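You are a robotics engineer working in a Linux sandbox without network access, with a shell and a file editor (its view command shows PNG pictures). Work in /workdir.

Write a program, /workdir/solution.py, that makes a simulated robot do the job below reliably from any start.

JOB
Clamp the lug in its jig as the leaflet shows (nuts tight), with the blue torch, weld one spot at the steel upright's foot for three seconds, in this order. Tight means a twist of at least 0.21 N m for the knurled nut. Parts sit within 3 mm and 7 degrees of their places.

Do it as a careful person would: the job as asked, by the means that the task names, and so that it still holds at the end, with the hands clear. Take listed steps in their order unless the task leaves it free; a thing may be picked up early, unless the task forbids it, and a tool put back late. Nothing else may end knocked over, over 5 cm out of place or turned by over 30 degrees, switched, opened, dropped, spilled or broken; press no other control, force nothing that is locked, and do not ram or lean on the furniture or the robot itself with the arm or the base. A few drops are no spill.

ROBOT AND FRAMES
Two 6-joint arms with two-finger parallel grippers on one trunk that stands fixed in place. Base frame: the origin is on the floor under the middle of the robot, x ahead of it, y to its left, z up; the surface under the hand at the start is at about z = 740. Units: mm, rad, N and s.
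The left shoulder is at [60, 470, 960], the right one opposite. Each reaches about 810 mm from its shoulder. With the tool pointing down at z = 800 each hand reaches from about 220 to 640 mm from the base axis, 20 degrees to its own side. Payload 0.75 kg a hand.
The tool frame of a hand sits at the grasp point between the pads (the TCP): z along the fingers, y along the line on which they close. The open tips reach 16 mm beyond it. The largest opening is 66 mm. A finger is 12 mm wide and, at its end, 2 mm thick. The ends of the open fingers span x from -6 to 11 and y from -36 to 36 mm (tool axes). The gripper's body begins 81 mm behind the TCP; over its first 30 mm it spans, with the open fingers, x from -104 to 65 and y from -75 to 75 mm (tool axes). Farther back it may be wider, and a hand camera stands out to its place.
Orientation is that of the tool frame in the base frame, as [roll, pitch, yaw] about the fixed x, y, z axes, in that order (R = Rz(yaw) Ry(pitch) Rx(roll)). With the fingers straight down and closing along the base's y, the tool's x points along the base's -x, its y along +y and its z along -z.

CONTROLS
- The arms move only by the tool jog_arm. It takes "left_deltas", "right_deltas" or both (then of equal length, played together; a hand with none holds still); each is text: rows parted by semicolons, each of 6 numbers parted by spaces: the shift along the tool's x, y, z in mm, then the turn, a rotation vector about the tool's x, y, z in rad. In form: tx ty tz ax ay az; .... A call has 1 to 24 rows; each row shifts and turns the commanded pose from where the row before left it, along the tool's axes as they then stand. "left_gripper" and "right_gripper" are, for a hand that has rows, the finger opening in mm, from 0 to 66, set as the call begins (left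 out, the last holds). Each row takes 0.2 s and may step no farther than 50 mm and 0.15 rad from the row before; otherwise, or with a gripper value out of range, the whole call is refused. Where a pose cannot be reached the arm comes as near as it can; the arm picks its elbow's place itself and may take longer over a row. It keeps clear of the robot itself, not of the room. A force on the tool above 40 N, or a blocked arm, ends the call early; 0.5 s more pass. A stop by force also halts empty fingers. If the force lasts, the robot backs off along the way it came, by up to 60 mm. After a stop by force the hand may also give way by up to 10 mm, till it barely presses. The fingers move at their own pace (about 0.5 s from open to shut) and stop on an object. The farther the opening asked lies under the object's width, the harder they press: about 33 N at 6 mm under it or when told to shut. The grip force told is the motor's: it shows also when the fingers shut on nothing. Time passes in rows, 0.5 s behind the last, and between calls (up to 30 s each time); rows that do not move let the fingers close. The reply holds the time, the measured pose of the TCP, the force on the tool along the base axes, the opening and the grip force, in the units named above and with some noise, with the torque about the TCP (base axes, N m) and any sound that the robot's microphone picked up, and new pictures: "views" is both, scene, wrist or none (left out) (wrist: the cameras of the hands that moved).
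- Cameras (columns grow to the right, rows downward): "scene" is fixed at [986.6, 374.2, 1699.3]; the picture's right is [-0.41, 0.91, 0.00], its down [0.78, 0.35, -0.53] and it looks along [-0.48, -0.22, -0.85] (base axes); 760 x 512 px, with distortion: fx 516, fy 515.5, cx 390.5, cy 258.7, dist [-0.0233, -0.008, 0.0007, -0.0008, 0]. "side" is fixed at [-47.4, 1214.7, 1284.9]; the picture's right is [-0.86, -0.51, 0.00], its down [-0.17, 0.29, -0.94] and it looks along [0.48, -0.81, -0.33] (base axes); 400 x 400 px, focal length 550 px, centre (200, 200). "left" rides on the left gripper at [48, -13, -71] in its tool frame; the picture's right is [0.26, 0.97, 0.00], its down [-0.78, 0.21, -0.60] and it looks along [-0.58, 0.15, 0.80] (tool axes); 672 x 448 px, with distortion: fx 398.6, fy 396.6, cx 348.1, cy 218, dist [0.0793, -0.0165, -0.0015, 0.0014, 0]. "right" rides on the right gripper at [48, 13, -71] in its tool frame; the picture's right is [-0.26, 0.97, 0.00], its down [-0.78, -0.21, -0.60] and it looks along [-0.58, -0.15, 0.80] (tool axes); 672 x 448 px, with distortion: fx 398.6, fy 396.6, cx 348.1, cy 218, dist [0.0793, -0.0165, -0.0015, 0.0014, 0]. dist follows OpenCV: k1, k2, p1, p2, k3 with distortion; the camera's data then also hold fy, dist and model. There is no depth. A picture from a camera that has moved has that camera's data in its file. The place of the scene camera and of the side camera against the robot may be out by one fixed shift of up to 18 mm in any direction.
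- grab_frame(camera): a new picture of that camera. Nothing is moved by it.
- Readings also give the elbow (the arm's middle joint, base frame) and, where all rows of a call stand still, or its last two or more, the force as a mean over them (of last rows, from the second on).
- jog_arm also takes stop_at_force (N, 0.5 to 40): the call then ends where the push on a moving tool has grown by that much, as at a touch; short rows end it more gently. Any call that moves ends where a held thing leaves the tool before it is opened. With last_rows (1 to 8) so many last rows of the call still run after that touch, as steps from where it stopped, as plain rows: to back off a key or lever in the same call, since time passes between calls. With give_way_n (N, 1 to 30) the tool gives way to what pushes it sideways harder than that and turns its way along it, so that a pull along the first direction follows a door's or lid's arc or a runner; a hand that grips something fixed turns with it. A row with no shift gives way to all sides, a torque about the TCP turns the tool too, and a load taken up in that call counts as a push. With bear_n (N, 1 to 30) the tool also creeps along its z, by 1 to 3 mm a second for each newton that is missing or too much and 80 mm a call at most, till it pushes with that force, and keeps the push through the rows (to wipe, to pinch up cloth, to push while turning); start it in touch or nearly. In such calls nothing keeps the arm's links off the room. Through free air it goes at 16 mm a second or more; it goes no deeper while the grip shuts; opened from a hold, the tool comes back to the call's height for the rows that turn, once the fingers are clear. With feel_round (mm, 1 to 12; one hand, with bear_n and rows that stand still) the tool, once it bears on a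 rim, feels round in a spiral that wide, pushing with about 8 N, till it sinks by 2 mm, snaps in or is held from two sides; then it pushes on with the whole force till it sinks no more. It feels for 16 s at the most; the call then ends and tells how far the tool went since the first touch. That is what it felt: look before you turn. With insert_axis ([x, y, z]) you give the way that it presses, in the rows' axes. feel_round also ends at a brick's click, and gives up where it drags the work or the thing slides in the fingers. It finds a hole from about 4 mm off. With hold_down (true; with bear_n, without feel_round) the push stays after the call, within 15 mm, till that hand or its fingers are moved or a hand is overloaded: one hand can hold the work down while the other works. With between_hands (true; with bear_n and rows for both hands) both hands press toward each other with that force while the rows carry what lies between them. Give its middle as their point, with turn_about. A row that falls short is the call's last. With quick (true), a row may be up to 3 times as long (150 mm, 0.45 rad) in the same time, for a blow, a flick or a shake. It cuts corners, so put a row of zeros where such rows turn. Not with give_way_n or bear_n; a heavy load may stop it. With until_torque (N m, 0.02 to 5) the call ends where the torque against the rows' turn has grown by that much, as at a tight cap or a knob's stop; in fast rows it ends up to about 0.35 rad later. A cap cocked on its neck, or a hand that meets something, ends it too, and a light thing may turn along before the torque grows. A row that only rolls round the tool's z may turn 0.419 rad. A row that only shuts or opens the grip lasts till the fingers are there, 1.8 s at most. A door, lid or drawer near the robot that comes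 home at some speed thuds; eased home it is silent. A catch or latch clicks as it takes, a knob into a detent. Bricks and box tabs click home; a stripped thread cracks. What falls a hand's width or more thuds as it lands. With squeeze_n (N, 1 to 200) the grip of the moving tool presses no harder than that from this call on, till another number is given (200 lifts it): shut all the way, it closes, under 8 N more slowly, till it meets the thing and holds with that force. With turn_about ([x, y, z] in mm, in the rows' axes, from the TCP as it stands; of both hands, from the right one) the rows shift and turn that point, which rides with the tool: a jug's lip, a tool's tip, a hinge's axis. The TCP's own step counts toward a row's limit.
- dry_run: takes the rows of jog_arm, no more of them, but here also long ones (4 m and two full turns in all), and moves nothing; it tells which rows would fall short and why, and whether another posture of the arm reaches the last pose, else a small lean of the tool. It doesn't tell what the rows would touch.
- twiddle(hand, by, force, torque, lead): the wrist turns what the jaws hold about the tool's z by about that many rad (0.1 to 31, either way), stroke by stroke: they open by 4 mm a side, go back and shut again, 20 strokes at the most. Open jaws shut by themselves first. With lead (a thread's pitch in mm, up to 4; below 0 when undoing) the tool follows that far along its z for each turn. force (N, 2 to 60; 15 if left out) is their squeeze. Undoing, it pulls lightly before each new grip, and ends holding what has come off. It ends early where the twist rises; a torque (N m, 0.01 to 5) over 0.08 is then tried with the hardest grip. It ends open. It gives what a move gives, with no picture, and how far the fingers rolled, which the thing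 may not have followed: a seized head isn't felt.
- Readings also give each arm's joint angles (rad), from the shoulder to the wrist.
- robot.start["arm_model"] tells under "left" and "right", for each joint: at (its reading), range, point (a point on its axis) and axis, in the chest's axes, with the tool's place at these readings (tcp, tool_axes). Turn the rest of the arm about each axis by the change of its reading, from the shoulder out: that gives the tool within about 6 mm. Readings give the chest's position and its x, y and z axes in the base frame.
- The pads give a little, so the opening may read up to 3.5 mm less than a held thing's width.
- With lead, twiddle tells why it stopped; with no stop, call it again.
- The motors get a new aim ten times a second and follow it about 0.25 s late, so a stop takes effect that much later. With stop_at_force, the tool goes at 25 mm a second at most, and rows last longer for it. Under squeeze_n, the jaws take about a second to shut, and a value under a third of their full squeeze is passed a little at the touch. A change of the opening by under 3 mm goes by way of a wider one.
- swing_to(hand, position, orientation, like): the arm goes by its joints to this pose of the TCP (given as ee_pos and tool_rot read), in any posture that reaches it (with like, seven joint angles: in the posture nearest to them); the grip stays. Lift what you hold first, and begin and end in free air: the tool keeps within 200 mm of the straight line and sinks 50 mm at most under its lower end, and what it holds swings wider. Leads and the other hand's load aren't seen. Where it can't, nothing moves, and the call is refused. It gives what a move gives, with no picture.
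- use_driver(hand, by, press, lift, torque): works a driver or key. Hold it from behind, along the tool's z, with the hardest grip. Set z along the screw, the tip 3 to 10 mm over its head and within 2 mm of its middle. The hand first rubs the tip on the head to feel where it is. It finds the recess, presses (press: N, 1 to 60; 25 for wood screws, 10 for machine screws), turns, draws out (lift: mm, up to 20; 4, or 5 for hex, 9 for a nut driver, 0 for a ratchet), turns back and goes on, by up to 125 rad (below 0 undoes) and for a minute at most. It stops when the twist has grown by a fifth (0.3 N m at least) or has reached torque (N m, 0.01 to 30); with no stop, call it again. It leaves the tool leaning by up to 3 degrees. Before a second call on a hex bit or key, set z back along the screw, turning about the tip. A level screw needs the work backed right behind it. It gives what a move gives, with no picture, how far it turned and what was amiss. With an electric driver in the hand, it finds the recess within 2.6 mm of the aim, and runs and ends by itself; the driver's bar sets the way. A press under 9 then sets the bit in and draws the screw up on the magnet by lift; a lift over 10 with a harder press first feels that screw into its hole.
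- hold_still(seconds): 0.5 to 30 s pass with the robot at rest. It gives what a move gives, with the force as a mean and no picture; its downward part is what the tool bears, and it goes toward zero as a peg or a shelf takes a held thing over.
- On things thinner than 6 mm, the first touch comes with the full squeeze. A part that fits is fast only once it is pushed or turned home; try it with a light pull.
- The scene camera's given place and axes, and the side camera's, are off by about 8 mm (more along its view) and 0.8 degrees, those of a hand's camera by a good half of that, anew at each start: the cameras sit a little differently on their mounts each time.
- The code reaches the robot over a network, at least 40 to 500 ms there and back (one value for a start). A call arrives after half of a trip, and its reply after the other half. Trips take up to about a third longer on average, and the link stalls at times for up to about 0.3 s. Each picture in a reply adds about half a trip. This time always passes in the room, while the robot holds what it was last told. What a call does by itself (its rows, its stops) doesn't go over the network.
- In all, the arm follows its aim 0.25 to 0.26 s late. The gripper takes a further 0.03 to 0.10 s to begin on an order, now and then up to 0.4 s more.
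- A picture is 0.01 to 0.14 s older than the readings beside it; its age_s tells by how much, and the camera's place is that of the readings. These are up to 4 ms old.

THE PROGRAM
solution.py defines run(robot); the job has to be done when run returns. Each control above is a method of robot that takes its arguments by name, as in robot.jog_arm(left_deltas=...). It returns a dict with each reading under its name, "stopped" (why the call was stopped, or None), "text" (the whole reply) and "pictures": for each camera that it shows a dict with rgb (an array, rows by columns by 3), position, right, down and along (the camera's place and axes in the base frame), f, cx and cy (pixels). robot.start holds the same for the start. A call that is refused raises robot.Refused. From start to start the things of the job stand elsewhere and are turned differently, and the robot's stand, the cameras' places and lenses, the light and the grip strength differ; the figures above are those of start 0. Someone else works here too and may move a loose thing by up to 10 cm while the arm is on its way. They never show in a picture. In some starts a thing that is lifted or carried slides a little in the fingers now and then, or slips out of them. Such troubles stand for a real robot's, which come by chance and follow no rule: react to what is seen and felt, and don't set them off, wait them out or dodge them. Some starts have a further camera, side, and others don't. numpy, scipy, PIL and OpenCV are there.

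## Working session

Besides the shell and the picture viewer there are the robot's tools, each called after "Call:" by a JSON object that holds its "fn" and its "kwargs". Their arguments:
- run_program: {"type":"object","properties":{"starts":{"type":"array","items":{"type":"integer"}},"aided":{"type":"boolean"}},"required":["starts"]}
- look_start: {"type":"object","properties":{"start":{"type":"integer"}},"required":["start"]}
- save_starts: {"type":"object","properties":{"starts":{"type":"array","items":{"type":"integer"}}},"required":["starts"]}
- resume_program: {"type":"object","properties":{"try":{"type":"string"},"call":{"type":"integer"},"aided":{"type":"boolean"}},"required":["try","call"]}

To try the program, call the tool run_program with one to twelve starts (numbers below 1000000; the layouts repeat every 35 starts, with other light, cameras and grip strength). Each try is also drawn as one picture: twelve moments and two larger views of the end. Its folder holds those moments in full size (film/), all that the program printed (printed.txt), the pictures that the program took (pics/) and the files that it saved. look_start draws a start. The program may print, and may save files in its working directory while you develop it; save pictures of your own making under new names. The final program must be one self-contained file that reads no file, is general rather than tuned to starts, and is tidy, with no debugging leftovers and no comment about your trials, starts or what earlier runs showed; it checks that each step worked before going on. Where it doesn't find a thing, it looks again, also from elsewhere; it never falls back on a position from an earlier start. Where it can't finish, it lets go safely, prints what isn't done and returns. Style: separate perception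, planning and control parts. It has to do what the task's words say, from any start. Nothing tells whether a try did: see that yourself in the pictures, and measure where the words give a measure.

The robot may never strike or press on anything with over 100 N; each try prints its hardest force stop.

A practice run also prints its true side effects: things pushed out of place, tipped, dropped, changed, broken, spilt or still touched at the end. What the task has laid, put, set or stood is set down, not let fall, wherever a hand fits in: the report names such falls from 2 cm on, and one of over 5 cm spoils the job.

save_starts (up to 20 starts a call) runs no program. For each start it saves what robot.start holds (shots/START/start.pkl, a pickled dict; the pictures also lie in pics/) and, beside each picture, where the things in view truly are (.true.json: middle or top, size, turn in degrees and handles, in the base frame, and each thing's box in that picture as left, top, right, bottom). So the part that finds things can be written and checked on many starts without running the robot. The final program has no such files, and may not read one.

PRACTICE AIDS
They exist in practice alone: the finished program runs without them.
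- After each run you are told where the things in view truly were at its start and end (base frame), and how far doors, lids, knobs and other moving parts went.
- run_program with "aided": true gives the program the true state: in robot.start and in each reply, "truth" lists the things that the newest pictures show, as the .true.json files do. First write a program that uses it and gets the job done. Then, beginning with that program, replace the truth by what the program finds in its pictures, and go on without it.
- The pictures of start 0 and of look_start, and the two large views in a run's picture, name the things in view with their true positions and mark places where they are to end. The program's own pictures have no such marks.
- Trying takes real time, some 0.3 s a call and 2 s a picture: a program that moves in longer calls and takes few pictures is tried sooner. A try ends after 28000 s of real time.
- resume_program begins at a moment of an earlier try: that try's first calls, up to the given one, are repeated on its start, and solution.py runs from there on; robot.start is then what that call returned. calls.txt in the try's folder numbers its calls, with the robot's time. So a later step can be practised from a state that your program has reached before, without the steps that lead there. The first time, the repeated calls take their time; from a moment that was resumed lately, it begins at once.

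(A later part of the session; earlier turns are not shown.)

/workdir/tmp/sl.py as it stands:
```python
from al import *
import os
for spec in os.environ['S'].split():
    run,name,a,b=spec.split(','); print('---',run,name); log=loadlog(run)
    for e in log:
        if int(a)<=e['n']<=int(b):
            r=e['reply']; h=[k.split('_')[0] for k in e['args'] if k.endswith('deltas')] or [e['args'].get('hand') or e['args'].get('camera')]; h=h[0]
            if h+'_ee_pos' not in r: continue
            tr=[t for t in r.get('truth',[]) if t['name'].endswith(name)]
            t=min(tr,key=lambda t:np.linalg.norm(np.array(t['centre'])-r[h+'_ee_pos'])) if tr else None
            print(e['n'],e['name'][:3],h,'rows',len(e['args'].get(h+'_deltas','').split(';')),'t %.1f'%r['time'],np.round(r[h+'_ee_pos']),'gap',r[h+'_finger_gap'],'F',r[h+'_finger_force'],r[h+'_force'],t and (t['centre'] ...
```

```bash
cd /workdir; cat src/h_arm.py src/b_shapes.py src/d_hand.py
```

```text
# ======================================================================================
# Control: one arm
# ======================================================================================

ROW = 0.2  # seconds


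class Arm:
    """Moves an arm through true tool poses. It leads each joint by what weight and friction hold it back."""

    PLAY = np.array([3.5, 3, 2, 1.5, 1, 2]) / 1000
    MOST_PLAY = np.array([6, 15, 15, 1.5, 1, 2]) / 1000

    def __init__(self, robot, hand):
        self.robot, self.hand = robot, hand
        self.chain = Chain(robot.start["arm_model"][hand], robot.start["chest position"])
        self.calibration = Calibration(self.chain)
        self.held, self.hold, self.held_gap = None, None, 0.0  # the thing in the fingers, and its pose in the tool frame
        self._note(robot.start)
        self.mount = true_mount(robot.start["pictures"][hand], hand, self.gap)[0]
        self.heading, self.trim, self.play = np.zeros(6), np.zeros(6), self.PLAY.copy()
        self.anchor()

    @property
    def tool(self):
        return self.calibration.tool(self.q)

    def _note(self, reply):
        position, angles, self.gap, self.force, self.moment = (
            np.array(reply[f"{self.hand}_{name}"]) for name in ("ee_pos", "tool_rot", "finger_gap", "force", "moment"))
        self.q = self.chain.joints(pose(position, Rotation.from_euler("xyz", angles).as_matrix()))
        self.time, self.heard, self.readings = reply["time"], reply.get("heard", ""), reply[f"{self.hand}_joint angles"]
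        if self.held:
            self.held.rest_at(self.tool @ self.hold)

    def anchor(self):
        """Rows go on from the last commanded pose. A swing to where the arm stands makes that pose known."""
        self.command, self.wanted, self.heading, self.adrift = self.q.copy(), self.q.copy(), np.zeros(6), True
        command = self.q + self._lag(self.q)
        tool = self.chain.forward(command)
        with contextlib.suppress(self.robot.Refused):
            self._note(self.robot.swing_to(hand=self.hand, position=tool[:3, 3].tolist(), like=self.readings,
                                           orientation=Rotation.from_matrix(tool[:3, :3]).as_euler("xyz").tolist()))
            self.command, self.adrift = command, False
        if self.adrift: note("ADRIFT")  #DBG

    def view(self):
        picture = self.robot.grab_frame(camera=self.hand)["pictures"][self.hand]
        self.q = self.chain.joints(camera_pose(picture) @ inv(told_mount(self.hand)))
        view = View(picture, Frame(self.tool), self.mount)
        mask_hand(view, self.tool, self.gap, FINGER_HULLS)
        return view

    def _parted(self, start, end):
        """The postures that lead on from one to another in steps that are short enough for a row."""
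        distance, angle = apart(*self.chain.forward(np.array([start, end])))
        if distance < 47 and angle < 8.2:
            return [end]
        return self._parted(start, (start + end) / 2) + self._parted((start + end) / 2, end)

    def _jog(self, commands, opening=None, **options):
        """Send postures as rows; tells why the arm stopped short of the last, if it did."""
        path = [self.command]
        for command in commands:
            path += self._parted(path[-1], command)
        poses = self.chain.forward(np.array(path))
        rows = [" ".join(f"{v:.6f}" for v in to_step(inv(a) @ b)) for a, b in itertools.pairwise(poses)]
        if opening is not None:
            options[f"{self.hand}_gripper"] = float(np.clip(opening, 0, OPEN))
        stopped, self.command = None, path[-1]
        while rows and not stopped:
            reply = self.robot.jog_arm(**{f"{self.hand}_deltas": ";".join(rows[:24])}, **options)
            self._note(reply)
            stopped, rows = reply["stopped"] or "short" in reply["text"] and "fell short", rows[24:]
            if self.heard: note("HEARD", self.heard)  #DBG
        if stopped:
            note("STOP", self.hand, reply["stopped"], [l for l in reply["text"].split("\n") if "short" in l])  #DBG
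            self.anchor()
        if self.held and (self.gap < 0.4 * self.held_gap or "left the tool" in (stopped or "")):
            thing, self.held = self.held, None
            raise Trouble(f"the {thing.kind.name} slipped out of the fingers")
        return stopped

    def _lag(self, q):
        outward = np.array([np.cos(q[0]), np.sin(q[0]), 0])
        elbow = 0.017 * np.sin(q[1] + q[2]) + 0.004 * self.chain.forward(q)[:3, 2] @ outward
        sag = np.array([0, 0.013 * np.sin(q[1]) + 0.5 * elbow, elbow, 0, 0, 0])
        return self.trim - sag + self.heading * (self.play + 0.5 * np.abs(sag))

    def _learn(self, start, turned_at):
        """After a long move the miss tells of the joints' sag, after a short one also of their play."""
        miss = self.wanted - self.q
        miss *= 0.7 * (((self.q - turned_at) * self.heading > 0.002) | (miss * self.heading > 0))
        stretch = 1 + np.cos(self.q[2])
        effect = np.array([[2 * stretch, stretch], [stretch, 1]])  # misses of shoulder and elbow that cancel count less
        miss[1:3] = np.linalg.solve(effect + 0.2 * np.eye(2), effect @ miss[1:3])
        if np.abs(self.wanted - start).max() > 0.1:
            self.trim, self.play = self.trim + miss, 0.8 * self.play + 0.2 * self.PLAY
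        else:
            play = (self.play + self.heading * miss / 2).clip(0, self.MOST_PLAY)
            self.trim, self.play = self.trim + miss - self.heading * (play - self.play), play

    def follow(self, postures, free=True, start=None, **options):
        """Pass through postures. A move through free air also teaches how far the joints trail."""
        start = self.q if start is None else start
        commands, turned_at, furthest = [], start.copy(), start.copy()
        for q in postures:
            back = (np.abs(q - furthest) > 0.0012) & (np.sign(q - furthest) != self.heading)
            turned_at[back], self.heading[back] = furthest[back], np.sign(q - furthest)[back]
            furthest = np.where((q - furthest) * self.heading > 0, q, furthest)
            commands.append(q + self._lag(q))
        self.wanted = postures[-1]
        stopped = self._jog(commands + commands[-1:], **options)
        if REC: REC.log[-1]["ctl"] = dict(hand=self.hand, free=free, held=self.held and self.held.kind.name, **{k: getattr(self, k).copy() for k in "q wanted command heading trim play".split()}, start=start)  #DBG
        if free:
            if stopped or apart(*self.chain.forward(np.array([self.q, self.wanted])))[0] > 25 + 25 * self.adrift:
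                raise Trouble(f"the {self.hand} arm was held up")
            if self.adrift:
                self.anchor()
            else:
                self._learn(start, turned_at)
        return stopped

    def swing(self, *stops, **options):
        """Go through postures by the joints."""
        postures = []
        for start, end in itertools.pairwise([self.wanted, *stops]):
            poses = self.chain.forward(np.linspace(start, end, 9))
            way = np.sum([apart(a, b) for a, b in itertools.pairwise(poses)], 0)
            count = int(0.99 + max(*way / [36, 6.5], *np.abs(end - start) / 0.2))
            postures += list(np.linspace(start, end, count + 1)[1:])
        postures = [self.wanted, *postures[:-1], stops[-1]]
        ease_in, ease_out = 0.7 * postures[0] + 0.3 * postures[1], 0.7 * postures[-1] + 0.3 * postures[-2]
        self.follow([ease_in, *postures[1:-1], ease_out, postures[-1]], **options)

    def glide(self, *tools, pace=12.0, **options):
        """Go along straight lines through tool poses, `pace` mm a row."""
        postures, last = [], self.tool
        for tool in tools:
            if self.calibration.margin(tool) < -0.12:
                raise Trouble(f"a pose is out of the {self.hand} arm's reach")
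            distance, angle = apart(last, tool)
            count = 1 + int(max(distance / pace, angle / 5))
            postures += [self.calibration.joints(nudged(last, mismatch(last, tool) * k / count))
                         for k in range(1, count + 1)]
            last = tool
        return self.follow(postures, **options)

    def steer(self, sideways, down=0.0):
        """A fine move on from the last one. Where it can, the wrist, which has the least play, does the sideways part."""
        tool = self.calibration.tool(self.wanted)
        wrist = backed(tool, self.chain.links[2])[:3, 3]
        lever = apply(tool, PAD)[2] - wrist[2]
        swung = shift(*sideways) @ tool
        if lever < -90:
            swung = pose(wrist) @ from_step([0, 0, 0, -sideways[1] / lever, sideways[0] / lever, 0]) @ pose(-wrist) @ tool
        down = max(0.0, down + (swung - tool)[2, 3])
        postures = [self.calibration.joints(shift(z=-mm) @ swung) for mm in np.linspace(0, down, 2 + int(down / 1.3))]
        return self.follow(postures, free=False, start=self.wanted)

    def settle(self, tool, within):
        for leniency in (1, 1, 1.2, 1.5, 2, 2.5):
            if apart(self.tool @ pose(PAD), tool @ pose(PAD))[0] < within * leniency:
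                break
            self.glide(tool, pace=1)

    def grip(self, opening, rows=2, **options):
        self._jog([self.command] * rows, opening, **options)

    def let_go(self):
        self.held = None
        self.grip(self.gap + 14)
        away = backed(self.tool, 35)
        self.glide(away if self.calibration.margin(away) > -0.1 else shift(z=15) @ self.tool, pace=5, free=False)
        self.grip(OPEN, rows=1)


# ======================================================================================
# The things of the job. Each frame has z up and its origin on the face that the thing rests on.
# ======================================================================================

JIG_TOP = 20.0
PLATE_TOP = JIG_TOP + 8.0
STUD_X, STUD_TOP = 73.7, JIG_TOP + 27.5
NOZZLE = shift(84) @ ry(135) @ shift(z=71.5)  # the nozzle's mouth on the torch, with z pointing out of it
CRADLE = shift(z=76)  # the torch in its stand


def block(x, y, length, width, z0, z1, **trust):
    return Prism(rectangle(x, y, length, width), z0, z1, **trust)


def peg(x, y, diameter, flat, z0, z1):
    """A pin whose chamfer leaves a flat top."""
    return [Prism(circle(x, y, diameter), z0, z1 - 0.8, top=0, foot=0.3, sides=0.6),
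            Prism(circle(x, y, flat), z1 - 0.8, z1, foot=0, sides=0)]


def jig_shape():
    prisms = [block(0, 0, 249.6, 129.6, 0, JIG_TOP - 0.9, foot=0.4)]
    for end in (-1, 1):
        prisms += peg(48 * end, -19, 7.6, 6.2, JIG_TOP, JIG_TOP + 7)
        prisms += peg(STUD_X * end, 0, 7.7, 6.4, JIG_TOP, STUD_TOP)
        prisms += peg(98 * end, 0, 5.9, 4.8, PLATE_TOP, JIG_TOP + 18.7)
        prisms += [block(98 * end, 0, 23.0, 25.2, JIG_TOP, PLATE_TOP - 0.2, foot=0.4)]
        prisms += [Prism(circle(112.3 * end, y, 10.2), JIG_TOP, JIG_TOP + 3.6, top=0.5, foot=0, sides=0)
                   for y in (-52.4, 52.4)]
    return Shape(*prisms)


def board_shape():
    return Shape(block(0, 0, 190, 190, 0, 7.7), block(0, 45, 190, 80, 7.7, 16.2),
                 *[block(x, -50, 8, 70, 7.7, 20, top=0.5, foot=0.3) for x in (-35, 35)])


def plate_shape():
    holes = [circle(x, -19, 8.6) for x in (-48, 48)] + [rectangle(x, 12, 6.6, 16.6) for x in (-25, 25)]
    return Shape(Prism(rectangle(0, 0, 120, 58), 0, 8, holes + [rectangle(0, -6, 40.6, 6.6)], foot=0.5))


def gusset_shape():
    outline = [(-15, 0), (-8, 0), (-8, -7.4), (8, -7.4), (8, 0), (15, 0), (15, 9.8), (-5, 36.2), (-15, 36.2)]
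    return Shape(Prism(outline, -3, 3, place=rz(90) @ rx(90)))


def upright_shape():
    arc = np.radians(np.linspace(21, 159, 13))
    side = np.array([(20, -7.4), (20, 0), (35, 0), (35, 11.8)])
    outline = np.vstack([side, 21.8 * np.c_[np.cos(arc), np.sin(arc)] + [0, 42.4], side[::-1] * [-1, 1]])
    return Shape(Prism(outline, -3, 3, [circle(0, 43.2, 16.3)], rx(90)))


def torch_shape():
    """The torch's origin lies on the handle's axis under the trigger, and x points to the nozzle."""
    def rounded(size, radius):
        return np.vstack([circle(x, y, 2 * radius, phase=180 + 90 * k)[:7]
                          for k, (x, y) in enumerate(rectangle(0, 0, size - 2 * radius, size - 2 * radius))])
    return Shape(Prism(rounded(32, 8.6), -107, 15, place=ry(90), top=0, foot=0),
                 Prism(rounded(24, 4), -112, 20, place=ry(90), top=0.3, foot=0.3, sides=0),
                 block(0, 0, 35.3, 15.6, 16, 22.4, sides=0),
                 Prism(circle(0, 0, 18), -141, -113, place=ry(90), top=0, foot=0, sides=0),
                 Prism(circle(0, 0, 21.8), 21, 37.6, place=ry(90), foot=0),
                 Prism(circle(0, 0, 11.8), 37.6, 80, place=ry(90), top=0),
                 Prism(circle(0, 0, 17.9), -44, -14, place=NOZZLE, top=0),
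                 Prism(circle(0, 0, 13.9), -3, 0, place=NOZZLE, foot=0))


def stand_shape():
    side = np.array([(22, 4.7), (22, 62), (28.4, 76.4), (24.2, 76.4), (17.5, 62), (17.5, 60)])
    fork = np.vstack([side, side[::-1] * [-1, 1]])
    return Shape(block(-41.5, 0, 137.6, 68.6, 0, 4.7, foot=0.5),
                 *[Prism(fork, x - 4, x + 4, place=rz(90) @ rx(90), top=0.5, foot=0.5) for x in (-92.2, 10.8)])


@dataclass(eq=False)
class Pinch:
    """A way to hold a thing: the fingertips meet along the y axis of a frame, and come from its upper half."""
    frame: np.ndarray
    width: float
    cost: float = 0.0
    spare: float = 14.0  # how much wider the fingers come
    lean: float = 90.0  # how far they may lean about that axis
    level: bool = False  # whether the hand has to work level to set the thing upright


@dataclass(eq=False)
class Kind:
    name: str
    shape: Shape
    tint: tuple = None  # the logarithms of red over green and of green over blue
    pinches: tuple = ()
    rests: tuple = (shift(),)  # the attitudes in which it stays on a table, the upright one first
    twins: tuple = (shift(),)  # turns that leave it the same
    entry: float = 0.0  # how high above its seat it meets its pins or its slot
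    caught: float = 0.0  # from what height on these guide it
    depth: float = 0.0  # to what height it sinks by itself
    aside: float = 0.0  # how far along y it keeps off its neighbours on the way down


JIG = Kind("jig", jig_shape())
STAND = Kind("stand", stand_shape())
BOARD = Kind("board", board_shape(), tint=(0.18, 0.29))
PLATE = Kind("plate", plate_shape(), entry=7, caught=6.7, twins=(shift(), shift(z=8) @ ry(180)),
             pinches=[Pinch(shift(x, 0, 6.5), 58, abs(x) / 30) for x in (0, -25, 25)])
CLAMP = Kind("clamp", Shape(Prism(rectangle(0, 0, 62, 22), 0, 12, [circle(-4, 0, 9), circle(20, 0, 7)])),
             tint=(0.8, 0.1), entry=19.5, caught=11.3, twins=(shift(), shift(z=12) @ rx(180)),
             rests=(shift(), rx(90), ry(90), ry(-90)),
             pinches=[Pinch(shift(x, 0, z), 22, abs(x) / 150) for x, z in ((0, 7), (-12, 9), (-23, 9), (20, 9))]
             + [Pinch(shift(z=7) @ rz(90), 62, 2), Pinch(shift(z=6) @ rx(90), 12)])
NUT = Kind("nut", Shape(Prism(circle(0, 0, 29.0), 6, 18, [circle(0, 0, 9.2)]),
                        Prism(circle(0, 0, 16.4), 0, 6, [circle(0, 0, 9.2)], top=0)),
           tint=(0.16, 0.66), entry=8, caught=7, depth=6, twins=rz(np.arange(0, 360, 15)),
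           rests=(shift(), ry(90), ry(180), ry(44)),
           pinches=[Pinch(shift(z=10.5) @ rx(side), 29.5) for side in (0, 180)])
UPRIGHT = Kind("upright", upright_shape(), entry=7.3, caught=4, aside=-4,
               twins=(shift(), rz(180)), rests=(shift(), rx(90)),
               pinches=[Pinch(shift(z=56), 6)]  # lying flat, it is taken with one finger in its eye
               + [Pinch(shift(z=43.2) @ ry(angle) @ shift(0, 0.4, 13.9) @ rx(-90), 15.3, 4, spare=10, lean=10, level=True)
                  for angle in (0, -35, 35, -69, 69)])
GUSSET = Kind("gusset", gusset_shape(), entry=7.3, caught=4, aside=9, rests=(shift(), ry(90), ry(-90), rx(90)),
              pinches=[Pinch(shift(0, -3, 16) @ rz(90), 6)]
              + [Pinch(shift(x, 0, 5), 30, 4 + abs(x) / 30) for x in (-3.6, -0.9, 0.9, 3.6)])
TORCH = Kind("torch", torch_shape(), tint=(-0.32, -0.46), entry=17, pinches=[Pinch(shift(-45, 0, -5), 32)])

# What stands together at the start. The first of each set is found by its colour, which lies around the set's origin.
SETS = {BOARD: [(BOARD, shift()), (PLATE, shift(0, -50, 20)), (UPRIGHT, shift(-60, 45, 16.6) @ rz(90)),
                (GUSSET, shift(0, 45.5, 16.6)), (GUSSET, shift(60, 45.5, 16.6))],
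        TORCH: [(TORCH, shift(45) @ CRADLE), (STAND, shift(45))],
        CLAMP: [(CLAMP, shift())],
        NUT: [(NUT, shift())]}

# The leaflet: each part and its seat on the jig, in order.
LEAFLET = [(PLATE, shift(z=JIG_TOP)),
           (CLAMP, shift(STUD_X + 4, 0, PLATE_TOP)), (CLAMP, rz(180) @ shift(STUD_X + 4, 0, PLATE_TOP)),
           (NUT, shift(STUD_X, 0, PLATE_TOP + 12)), (NUT, shift(-STUD_X, 0, PLATE_TOP + 12)),
           (UPRIGHT, shift(0, -6, PLATE_TOP)),
           (GUSSET, shift(25, 12.3, PLATE_TOP)), (GUSSET, shift(-25, 12.3, PLATE_TOP))]
CORNER = np.array([0.0, -9.0, PLATE_TOP])  # the upright's foot, on the side without gussets


# ======================================================================================
# Perception: the hands in the pictures
# ======================================================================================

PAD = np.array([3.0, 0.0, 14.0])  # where the fingertips pinch, in the tool frame
# Corners of the finger on the tool's +y side, with the gripper shut (tool frame).
FINGER = dict(tip=(8.0, 0.1, 16.8), tip_back=(-1.7, -0.1, 16.3), tip_out=(7.8, 1.8, 17.0), root=(18.3, 6.4, -37.7),
              root_out=(18.1, 23.6, -33.3), root_back=(-22.1, 5.5, -40.7), window=(1.8, 1.9, -0.8),
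              window_front=(10.0, 6.4, -43.5), window_back=(-12.3, 5.7, -40.7))
FINGER_LINES = [("tip", "tip_back"), ("tip_back", "root_back"), ("tip", "tip_out"), ("tip_out", "root_out"),
                ("tip", "root"), ("window", "window_front"), ("window", "window_back")]
FINGER_HULLS = [ConvexHull(points).equations for points in (
    [*FINGER.values(), (-1.7, 1.8, 16.3), (-30, 7.5, -63), (-30, 30, -63), (10, 8, -63), (10, 30, -63)],
    [(x, y, z) for x, z in circle(15.5, -49.0, 19.6, 12) for y in (7.3, 28.0)] + [(18, 6.4, -37), (18, 25, -37)])]
HAND_PROFILE = [(40, -66), (58, -66), (65, -81), (55, -100), (45, -120), (35, -140), (35, -170), (35, -200), (-35, -200),
                (-55, -179), (-75, -158), (-95, -137), (-114, -116), (-105, -96), (-85, -92), (-65, -88), (-45, -84)]
HAND_BODY = np.array([(x, y, z) for y in (0, 22) for x, z in HAND_PROFILE] + [(22, 52, -81), (-35, 52, -81)], float)
HAND_HULLS = FINGER_HULLS + [ConvexHull(HAND_BODY - [0, 15, 0]).equations]


def finger_outline(gap):
    def corner(name, side):
        return (np.array(FINGER[name]) + [0, gap / 2, 0]) * [1, side, 1]
    return Shape(lines=[(corner(a, side), corner(b, side)) for a, b in FINGER_LINES for side in (-1, 1)])


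def hand_blocks(eye, rays, tool, gap, hulls):
    """How many times its length each ray goes from the eye before it meets a hand."""
    rays = (rays @ tool[:3, :3]).astype(np.float32)
    depths = np.full(len(rays), View.FAR, np.float32)
    for planes, side in itertools.product(hulls, (-1, 1)):
        origin = apply(inv(tool), eye) * [1, side, 1] - [0, gap / 2, 0]
        enters, leaves = np.zeros(len(rays), np.float32), np.full(len(rays), View.FAR, np.float32)
        for plane in planes:
            rate = rays @ np.float32(plane[:3] * [1, side, 1]) + 1e-9
            depth = -np.float32(plane[:3] @ origin + plane[3]) / rate
            np.maximum(enters, depth, out=enters, where=rate < 0)
            np.minimum(leaves, depth, out=leaves, where=rate > 0)
        np.minimum(depths, enters, out=depths, where=enters < leaves)
    return depths


def mask_hand(view, tool, gap, hulls):
    """Note in a view where a hand blocks the sight."""
    rows, columns = view.sight.shape
    u, v = np.meshgrid(np.arange(0.5, columns, 2), np.arange(0.5, rows, 2))
    depths = hand_blocks(view.camera[:3, 3], view.rays(np.c_[u.ravel(), v.ravel()]), tool, gap, hulls)
    depths = cv2.resize(depths.reshape(u.shape), (columns, rows), interpolation=cv2.INTER_NEAREST)
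    view.sight = np.minimum(view.sight, cv2.erode(depths, np.ones((7, 7), np.uint8)))


def camera_pose(picture):
    u, _, v = np.linalg.svd(np.array([picture["right"], picture["down"], picture["along"]], float).T)
    return pose(picture["position"], u @ v)


def told_mount(hand):
    """Where the readings take a hand's camera to be in the tool frame."""
    side = 1 if hand == "left" else -1
    along = unit([-0.577, 0.153 * side, 0.802])
    right = unit(np.cross(along, [0, 0, 1]))
    return pose([48, -12.8 * side, -70.5], np.c_[right, np.cross(along, right), along])


def true_mount(picture, hand, gap):
    """Where the camera is in the tool frame, from a picture of the open fingers; and how well that fits."""
    mount = Frame(told_mount(hand), spread([9, 9, 15], 0.4))
    view, fingers = View(picture, mount), Body(finger_outline(gap), Frame(np.eye(4)))
    search([view], [fingers], mount, step_grid([8, 8, 12, 0, 0, 0], [0.7, 0.7, 1.5, 1, 1, 1]), 3)
    support = Fit([view], [fingers], (12, 8, 6, 4, 3, 3)).support()[0]
    return mount.local, support
```

```bash
cd /workdir; ls runs/031*/ | head -80; S="031:3,torch,426,453" python3 - < tmp/sl.py; cat exp/main.py; cat exp/m_4.py
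```

```text
c_0.png
calls.txt
film
film.png
log.pkl
pics
printed.txt
solution.py
state_0416_aimed.pkl
state_0451_trouble.pkl
state_0567_trouble.pkl
state_0684_trouble.pkl
state_0783_recovered.pkl
state_0814_trouble.pkl
state_0825_recovered.pkl
state_0884_trouble.pkl
state_1005_trouble.pkl
state_1107_trouble.pkl
state_1209_trouble.pkl
v0371a_watch.png
v0373a_torch.png
v0375a_torch.png
v0389a_watch.png
v0391a_watch.png
v0396a_watch.png
v0396b_watch.png
v0399a_watch.png
v0399b_watch.png
v0402a_watch.png
v0402b_watch.png
v0405a_watch.png
v0405b_watch.png
v0409a_watch.png
v0409b_watch.png
v0412a_watch.png
v0412b_watch.png
v0434a_watch.png
v0434b_watch.png
v0437a_watch.png
v0437b_watch.png
v0440a_watch.png
v0440b_watch.png
v0443a_watch.png
v0443b_watch.png
v0446a_watch.png
v0446b_watch.png
v0451a_torch.png
v0466a_torch.png
v0466b_torch.png
v0466c_torch.png
v0470a_torch.png
v0474a_torch.png
v0476a_torch.png
v0480a_torch.png
v0484a_torch.png
v0492a_torch.png
v0514a_torch.png
v0516a_torch.png
v0520a_torch.png
v0522a_torch.png
v0532a_torch.png
v0532b_torch.png
v0532c_torch.png
v0540a_torch.png
v0546a_torch.png
v0548a_torch.png
v0578a_torch.png
v0578b_torch.png
v0578c_torch.png
v0580a_torch.png
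v0582a_torch.png
v0589a_torch.png
v0589b_torch.png
v0589c_torch.png
v0593a_torch.png
v0599a_torch.png
v0605a_torch.png
v0609a_torch.png
v0633a_torch.png
v0635a_torch.png
--- 031:3 torch
426 jog left rows 9 t 709.5 [302. 471. 973.] gap 66.0 F 0.1 [4.0, -0.2, -0.5] ([428.0, -154.0, 839.0], -125.0, 22) 
427 jog right rows 5 t 711.1 [ 414. -203.  915.] gap 31.8 F 25.1 [0.8, 0.4, -7.2] ([430.0, -172.0, 878.0], -125.0, 21) 
428 jog right rows 13 t 714.4 [ 512. -359.  915.] gap 31.8 F 24.8 [-1.1, 0.1, -0.3] ([514.0, -315.0, 886.0], -91.0, 1) 
429 jog right rows 5 t 716.1 [ 513. -353.  887.] gap 31.8 F 25.0 [-0.7, -1.0, -0.5] ([514.0, -309.0, 859.0], -90.0, 0) 
430 jog right rows 5 t 717.7 [ 513. -354.  868.] gap 31.8 F 25.5 [-1.1, 0.6, -0.6] ([515.0, -310.0, 840.0], -90.0, 0) 
431 jog left rows 24 t 723.3 [ 424. -160.  956.] gap 66.0 F 0.1 [-3.3, 7.5, 2.4] ([515.0, -310.0, 838.0], -90.0, 0) 
432 jog left rows 3 t 724.5 [ 393. -188.  950.] gap 66.0 F 0.1 [-2.7, 5.6, 3.2] ([515.0, -310.0, 838.0], -90.0, 0) 
435 jog right rows 11 t 728.5 [ 513. -354.  840.] gap 31.8 F 25.2 [-5.3, 0.0, 3.2] ([515.0, -312.0, 809.0], -91.0, 4) 
438 jog right rows 5 t 731.4 [ 513. -354.  834.] gap 31.8 F 25.5 [-13.9, -0.9, 9.0] ([515.0, -313.0, 799.0], -91.0, 10) 
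441 jog right rows 4 t 734.0 [ 513. -354.  834.] gap 32.0 F 25.3 [-14.0, 0.1, 15.4] ([515.0, -313.0, 799.0], -91.0, 10) 
444 jog right rows 4 t 736.6 [ 513. -354.  833.] gap 32.0 F 25.1 [-9.2, 1.1, 19.3] ([515.0, -313.0, 799.0], -91.0, 9) 
447 jog right rows 8 t 740.0 [ 512. -356.  830.] gap 32.5 F 24.6 [-16.7, -2.8, 22.8] ([516.0, -312.0, 799.0], -92.0, 9) 
448 jog right rows 2 t 741.2 [ 511. -358.  820.] gap 46.8 F 0.5 [-6.4, -1.2, 8.1] ([514.0, -312.0, 799.0], -97.0, 8) 
449 jog right rows 9 t 744.2 [ 516. -376.  853.] gap 47.0 F 0.5 [-0.2, 1.3, -3.3] ([505.0, -329.0, 810.0], -94.0, 59) 
450 jog right rows 1 t 745.2 [ 517. -376.  855.] gap 66.0 F 0.1 [-1.6, 1.0, -2.1] ([503.0, -327.0, 802.0], -106.0, 36) 
452 swi left rows 1 t 746.6 [ 395. -189.  949.] gap 66.0 F 0.1 [2.8, -5.5, -1.3] ([503.0, -327.0, 802.0], -106.0, 36) 
453 jog left rows 24 t 752.2 [327. 476. 973.] gap 66.0 F 0.1 [3.2, -0.5, 0.0] ([503.0, -327.0, 802.0], -106.0, 36) 

def begin(r):
    global JIG_AT
    if STATE: job=restore(STATE); JIG_AT=job.jig_at
    else:
        job=Job(r); to=[t for t in r.start.get('truth',[]) if t['name']=='blue torch']; job.done=[]
        JIG_AT=job.jig_at=np.array([round((to[0]['centre'][0]-465)/50)*50+445,round(to[0]['centre'][1],-1)+280,740]) if to else None
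        job.survey(); checkpoint('survey',job)
    if 'trouble' in STATE_NAME:
        job.free_hands(); job.find_again(job.at_work); checkpoint('recovered',job)
    return job
def do(job,ks):
    for k in ks:
        if k not in job.done:
            name,step=job.steps()[k]; job.persist(step); job.done.append(k); checkpoint('step%d'%k,job)
def body(job):
    do(job,range(13)); job.free_hands(); print('ALL DONE')
def run(robot):
    global STATE,STATE_NAME
    _,N0,STATE_NAME,STATE=min(STATES+[(0,0,'',None)],key=lambda s:abs(s[0]-robot.start['time']))
    r=Rec(robot,N0)
    try: body(begin(r))
    except Exception: traceback.print_exc(file=sys.stdout)
    finally: r.save(); print('\n'*1500+' '*600)

def body(job):
    arm=job.arms[1]; p=job.planner.side_view(arm,(-0.3,-1,1)); print(p)
    def look(tag,a=arm,p=p):
        v=job.look_from(a,p); job.bench.watch({a:v},job.bench.fixed); u,w=v.project(CORNER[None])[0].astype(int)
        cv2.imwrite('c_%s.png'%tag,cv2.resize(v.rgb[max(0,w-45):w+45,max(0,u-70):u+70,::-1],None,fx=3,fy=3)); print(tag,REC.n,REC.last.get('time'),u,w)
    look('0')
    do(job,[12])
    look('1'); REC.hold_still(seconds=30); REC.hold_still(seconds=30); look('2')
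```

```bash
cd /workdir; python3 tile.py 031:3 3 0.75 v0434a_watch v0434b_watch v0440a_watch v0440b_watch v0451a_torch v0466b_torch; cat tile.py | head -30
```

```text
import cv2,sys,numpy as np,glob
def tile(files,out,cols=3,scale=1.0,gamma=1.0):
    ims=[]
    for f in files:
        im=cv2.imread(f) if isinstance(f,str) else f.copy()
        if gamma!=1: im=(255*(im/255.)**gamma).astype(np.uint8)
        if ims or scale!=1:
            sz=(ims[0].shape[1],ims[0].shape[0]) if ims else (int(im.shape[1]*scale),int(im.shape[0]*scale))
            im=cv2.resize(im,sz,interpolation=cv2.INTER_AREA if sz[0]<im.shape[1] else cv2.INTER_CUBIC)
        if isinstance(f,str): cv2.putText(im,f.split('/')[-1][:-4],(5,im.shape[0]-8),0,0.6,(0,255,255),1)
        ims.append(im)
    while len(ims)%cols: ims.append(np.zeros_like(ims[0]))
    cv2.imwrite(out,np.vstack([np.hstack(ims[i:i+cols]) for i in range(0,len(ims),cols)]))
if __name__=='__main__':
    d=sorted(glob.glob('runs/'+sys.argv[1].replace(':','_start')+('' if ':' in sys.argv[1] else '_*')))[0]; cols=int(sys.argv[2]); sc=float(sys.argv[3])
    fs=[]
    for n in sys.argv[4:]:
        g=sorted(glob.glob(f'{d}/pics/{n}*.png')) or sorted(glob.glob(f'{d}/{n}*.png')+glob.glob(f'{d}/{n}*.jpg'))
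        fs.append(g[0])
    tile(fs,'tmp/a.png',cols,sc,1.0 if sys.argv[4][0]=="v" else 0.75)
```

View /workdir/tmp/a.png

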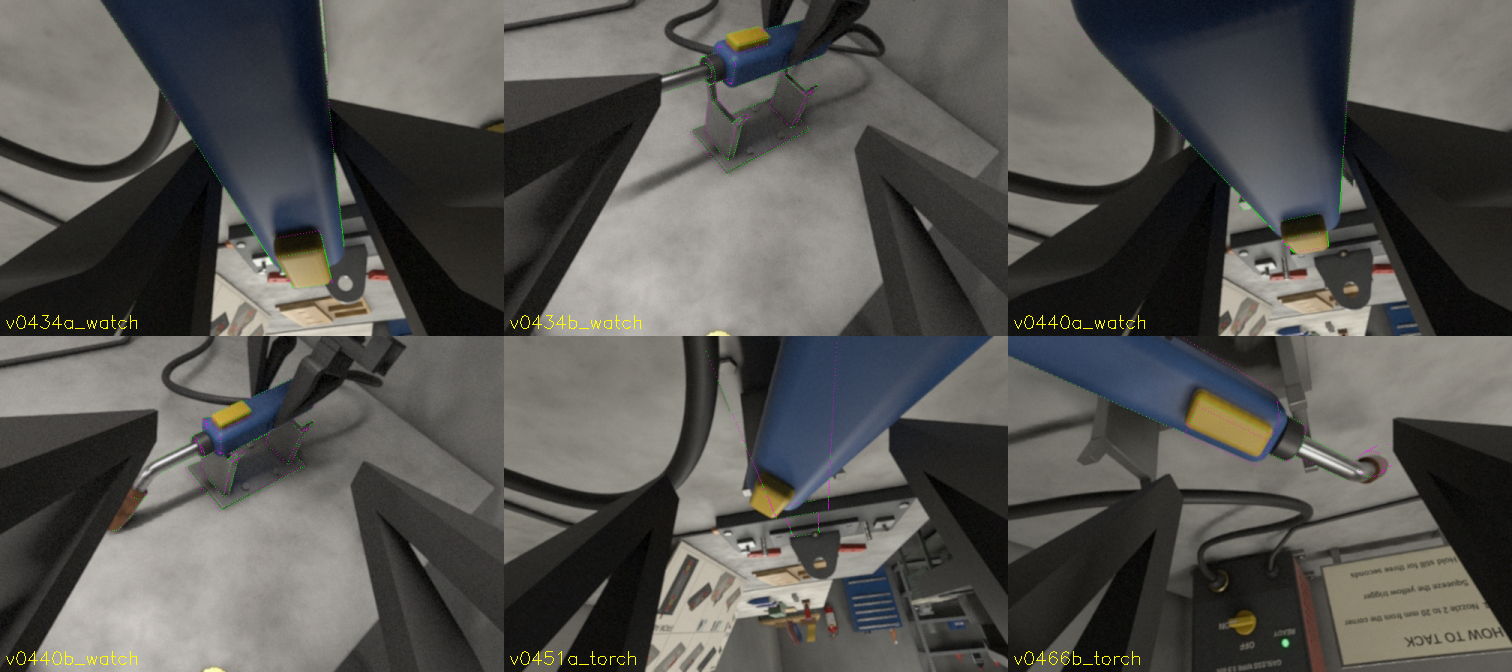

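```bash
cd /workdir; ls runs/031*/pics | sed -n 1,60p | tr '\n' ' '; sed -n 425,452p runs/031*/calls.txt | cut -c1-150; grep -n "WELD" runs/031*/printed.txt runs/030*/printed.txt | cut -c1-220
```

```text
1000_right.json 1000_right.png 1003_right.json 1003_right.png 1005_right.json 1005_right.png 1008_left.json 1008_left.png 1010_left.json 1010_left.png 1012_left.json 1012_left.png 1015_left.json 1015_left.png 1017_left.json 1017_left.png 1019_left.json 1019_left.png 1021_left.json 1021_left.png 1023_left.json 1023_left.png 1025_left.json 1025_left.png 1028_right.json 1028_right.png 1030_right.json 1030_right.png 1032_right.json 1032_right.png 1034_right.json 1034_right.png 1036_right.json 1036_right.png 1038_right.json 1038_right.png 1040_right.json 1040_right.png 1042_right.json 1042_right.png 1044_right.json 1044_right.png 1046_right.json 1046_right.png 1048_right.json 1048_right.png 1050_right.json 1050_right.png 1052_right.json 1052_right.png 1055_left.json 1055_left.png 1057_left.json 1057_left.png 1059_left.json 1059_left.png 1061_left.json 1061_left.png 1063_left.json 1063_left.png 425 707.1 s jog_arm
426 709.5 s jog_arm
427 711.1 s jog_arm
428 714.4 s jog_arm
429 716.1 s jog_arm
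430 717.7 s jog_arm
431 723.3 s jog_arm
432 724.5 s jog_arm
433 724.7 s grab_frame
434 724.9 s grab_frame
435 728.5 s jog_arm
436 728.7 s grab_frame
437 728.9 s grab_frame
438 731.4 s jog_arm
439 731.5 s grab_frame
440 731.7 s grab_frame
441 734.0 s jog_arm
442 734.1 s grab_frame
443 734.4 s grab_frame
444 736.6 s jog_arm
445 736.7 s grab_frame
446 736.9 s grab_frame
447 740.0 s jog_arm
448 741.2 s jog_arm
449 744.2 s jog_arm
450 745.2 s jog_arm
451 745.4 s grab_frame
452 746.6 s swing_to
runs/031_start3/printed.txt:4:371 WELD 0.56 [55. 15. 15.] [ 0.14 0.52 -0.84] head 0 lean 15 camz -0.3
runs/031_start3/printed.txt:11:389 WELD again 0.17 [55. 15. 15.] [ 0.14 0.52 -0.84] [-0. -0. -1. 0.09 -1. 0. ]
runs/031_start3/printed.txt:15:391 WELD again 0.17 [55. 15. 15.] [ 0.14 0.52 -0.84] [-0. -0. -1. 0.09 -1. 0. ]
runs/030_start0/printed.txt:591:933 WELD 0.27 [75. 10. 15.] [-0.03 0.61 -0.8 ] head 0 lean 15 camz -0.3
runs/030_start0/printed.txt:598:951 WELD again 0.11 [75. 10. 15.] [-0.03 0.61 -0.8 ] [-0. 0.1 -0.99 -0.17 -0.98 -0.1 ]
runs/030_start0/printed.txt:602:953 WELD again 0.11 [75. 10. 15.] [-0.03 0.61 -0.8 ] [-0. 0.1 -0.99 -0.17 -0.98 -0.1 ]
runs/030_start10/printed.txt:700:991 WELD 0.56 [55. 10. 5.] [ 0.28 0.51 -0.82] head 0 lean 30 camz 0.5
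runs/030_start10/printed.txt:707:1008 WELD again 0.34 [55. 10. 5.] [ 0.28 0.51 -0.82] [-0. 0.21 -0.98 0.09 -0.97 -0.21]
runs/030_start10/printed.txt:711:1010 WELD again 0.36 [55. 10. 5.] [ 0.28 0.51 -0.82] [-0. 0.21 -0.98 0.09 -0.97 -0.21]
runs/030_start14/printed.txt:581:1042 WELD 0.47 [60. 10. 10.] [ 0.18 0.56 -0.81] head 0 lean 15 camz 0.3
runs/030_start14/printed.txt:588:1058 WELD again 0.22 [60. 10. 10.] [ 0.18 0.56 -0.81] [-0. 0.1 -0.99 0.09 -0.99 -0.1 ]
runs/030_start14/printed.txt:592:1060 WELD again 0.2 [60. 10. 10.] [ 0.18 0.56 -0.81] [-0. 0.1 -0.99 0.09 -0.99 -0.1 ]
runs/030_start15/printed.txt:620:923 WELD 0.36 [70. 15. 15.] [ 0. 0.54 -0.84] head 0 lean 15 camz -0.3
runs/030_start15/printed.txt:627:939 WELD again 0.13 [70. 15. 15.] [ 0. 0.54 -0.84] [-0. 0.1 -0.99 -0.17 -0.98 -0.1 ]
runs/030_start15/printed.txt:631:941 WELD again 0.13 [70. 15. 15.] [ 0. 0.54 -0.84] [-0. 0.1 -0.99 -0.17 -0.98 -0.1 ]
runs/030_start16/printed.txt:867:1191 WELD 0.82 [60. 15. 20.] [ 0.05 0.56 -0.82] head -0 lean 0 camz -0.0
runs/030_start16/printed.txt:874:1209 WELD again 0.47 [60. 15. 20.] [ 0.05 0.56 -0.82] [-0. 0. -1. -0.17 -0.98 0. ]
runs/030_start16/printed.txt:878:1211 WELD again 0.44 [60. 15. 20.] [ 0.05 0.56 -0.82] [-0. 0. -1. -0.17 -0.98 0. ]
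runs/030_start2/printed.txt:657:1084 WELD 0.8 [60. 10. 5.] [ 0.23 0.53 -0.82] head 0 lean 15 camz -0.3
runs/030_start2/printed.txt:664:1099 WELD again 0.58 [60. 10. 5.] [ 0.23 0.53 -0.82] [-0. 0.21 -0.98 -0.17 -0.96 -0.2 ]
runs/030_start2/printed.txt:668:1101 WELD again 0.59 [60. 10. 5.] [ 0.23 0.53 -0.82] [-0. 0.21 -0.98 -0.17 -0.96 -0.2 ]
runs/030_start3/printed.txt:664:1076 WELD 0.58 [55. 10. 5.] [ 0.28 0.51 -0.82] head 0 lean 30 camz 0.5
runs/030_start3/printed.txt:671:1096 WELD again 0.42 [55. 10. 5.] [ 0.28 0.51 -0.82] [-0. 0.21 -0.98 0.09 -0.97 -0.21]
runs/030_start3/printed.txt:675:1098 WELD again 0.37 [55. 10. 5.] [ 0.28 0.51 -0.82] [-0. 0.21 -0.98 0.09 -0.97 -0.21]
runs/030_start32/printed.txt:950:1456 WELD 0.51 [60. 10. 5.] [ 0.23 0.53 -0.82] head 0 lean 30 camz 0.5
runs/030_start32/printed.txt:957:1477 WELD again 0.28 [60. 10. 5.] [ 0.23 0.53 -0.82] [-0. 0.21 -0.98 0.09 -0.97 -0.21]
runs/030_start32/printed.txt:961:1479 WELD again 0.27 [60. 10. 5.] [ 0.23 0.53 -0.82] [-0. 0.21 -0.98 0.09 -0.97 -0.21]
```

```bash
cd /workdir; cat > tmp/x.py <<'E'
import cv2,glob,numpy as np
d=glob.glob('runs/031*')[0]
ims=[]
for n in ('v0434b','v0437b','v0440b','v0446b'):
    im=cv2.imread(glob.glob(f'{d}/{n}*')[0])[0:260,180:540]
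    im=(255*(im/255.)**0.7).astype(np.uint8)
    ims.append(cv2.resize(im,None,fx=2.1,fy=2.1,interpolation=cv2.INTER_CUBIC))
cv2.imwrite('tmp/a.png',np.vstack([np.hstack(ims[:2]),np.hstack(ims[2:])]))
E
python3 - < tmp/x.py
```

```text
(no output)
```

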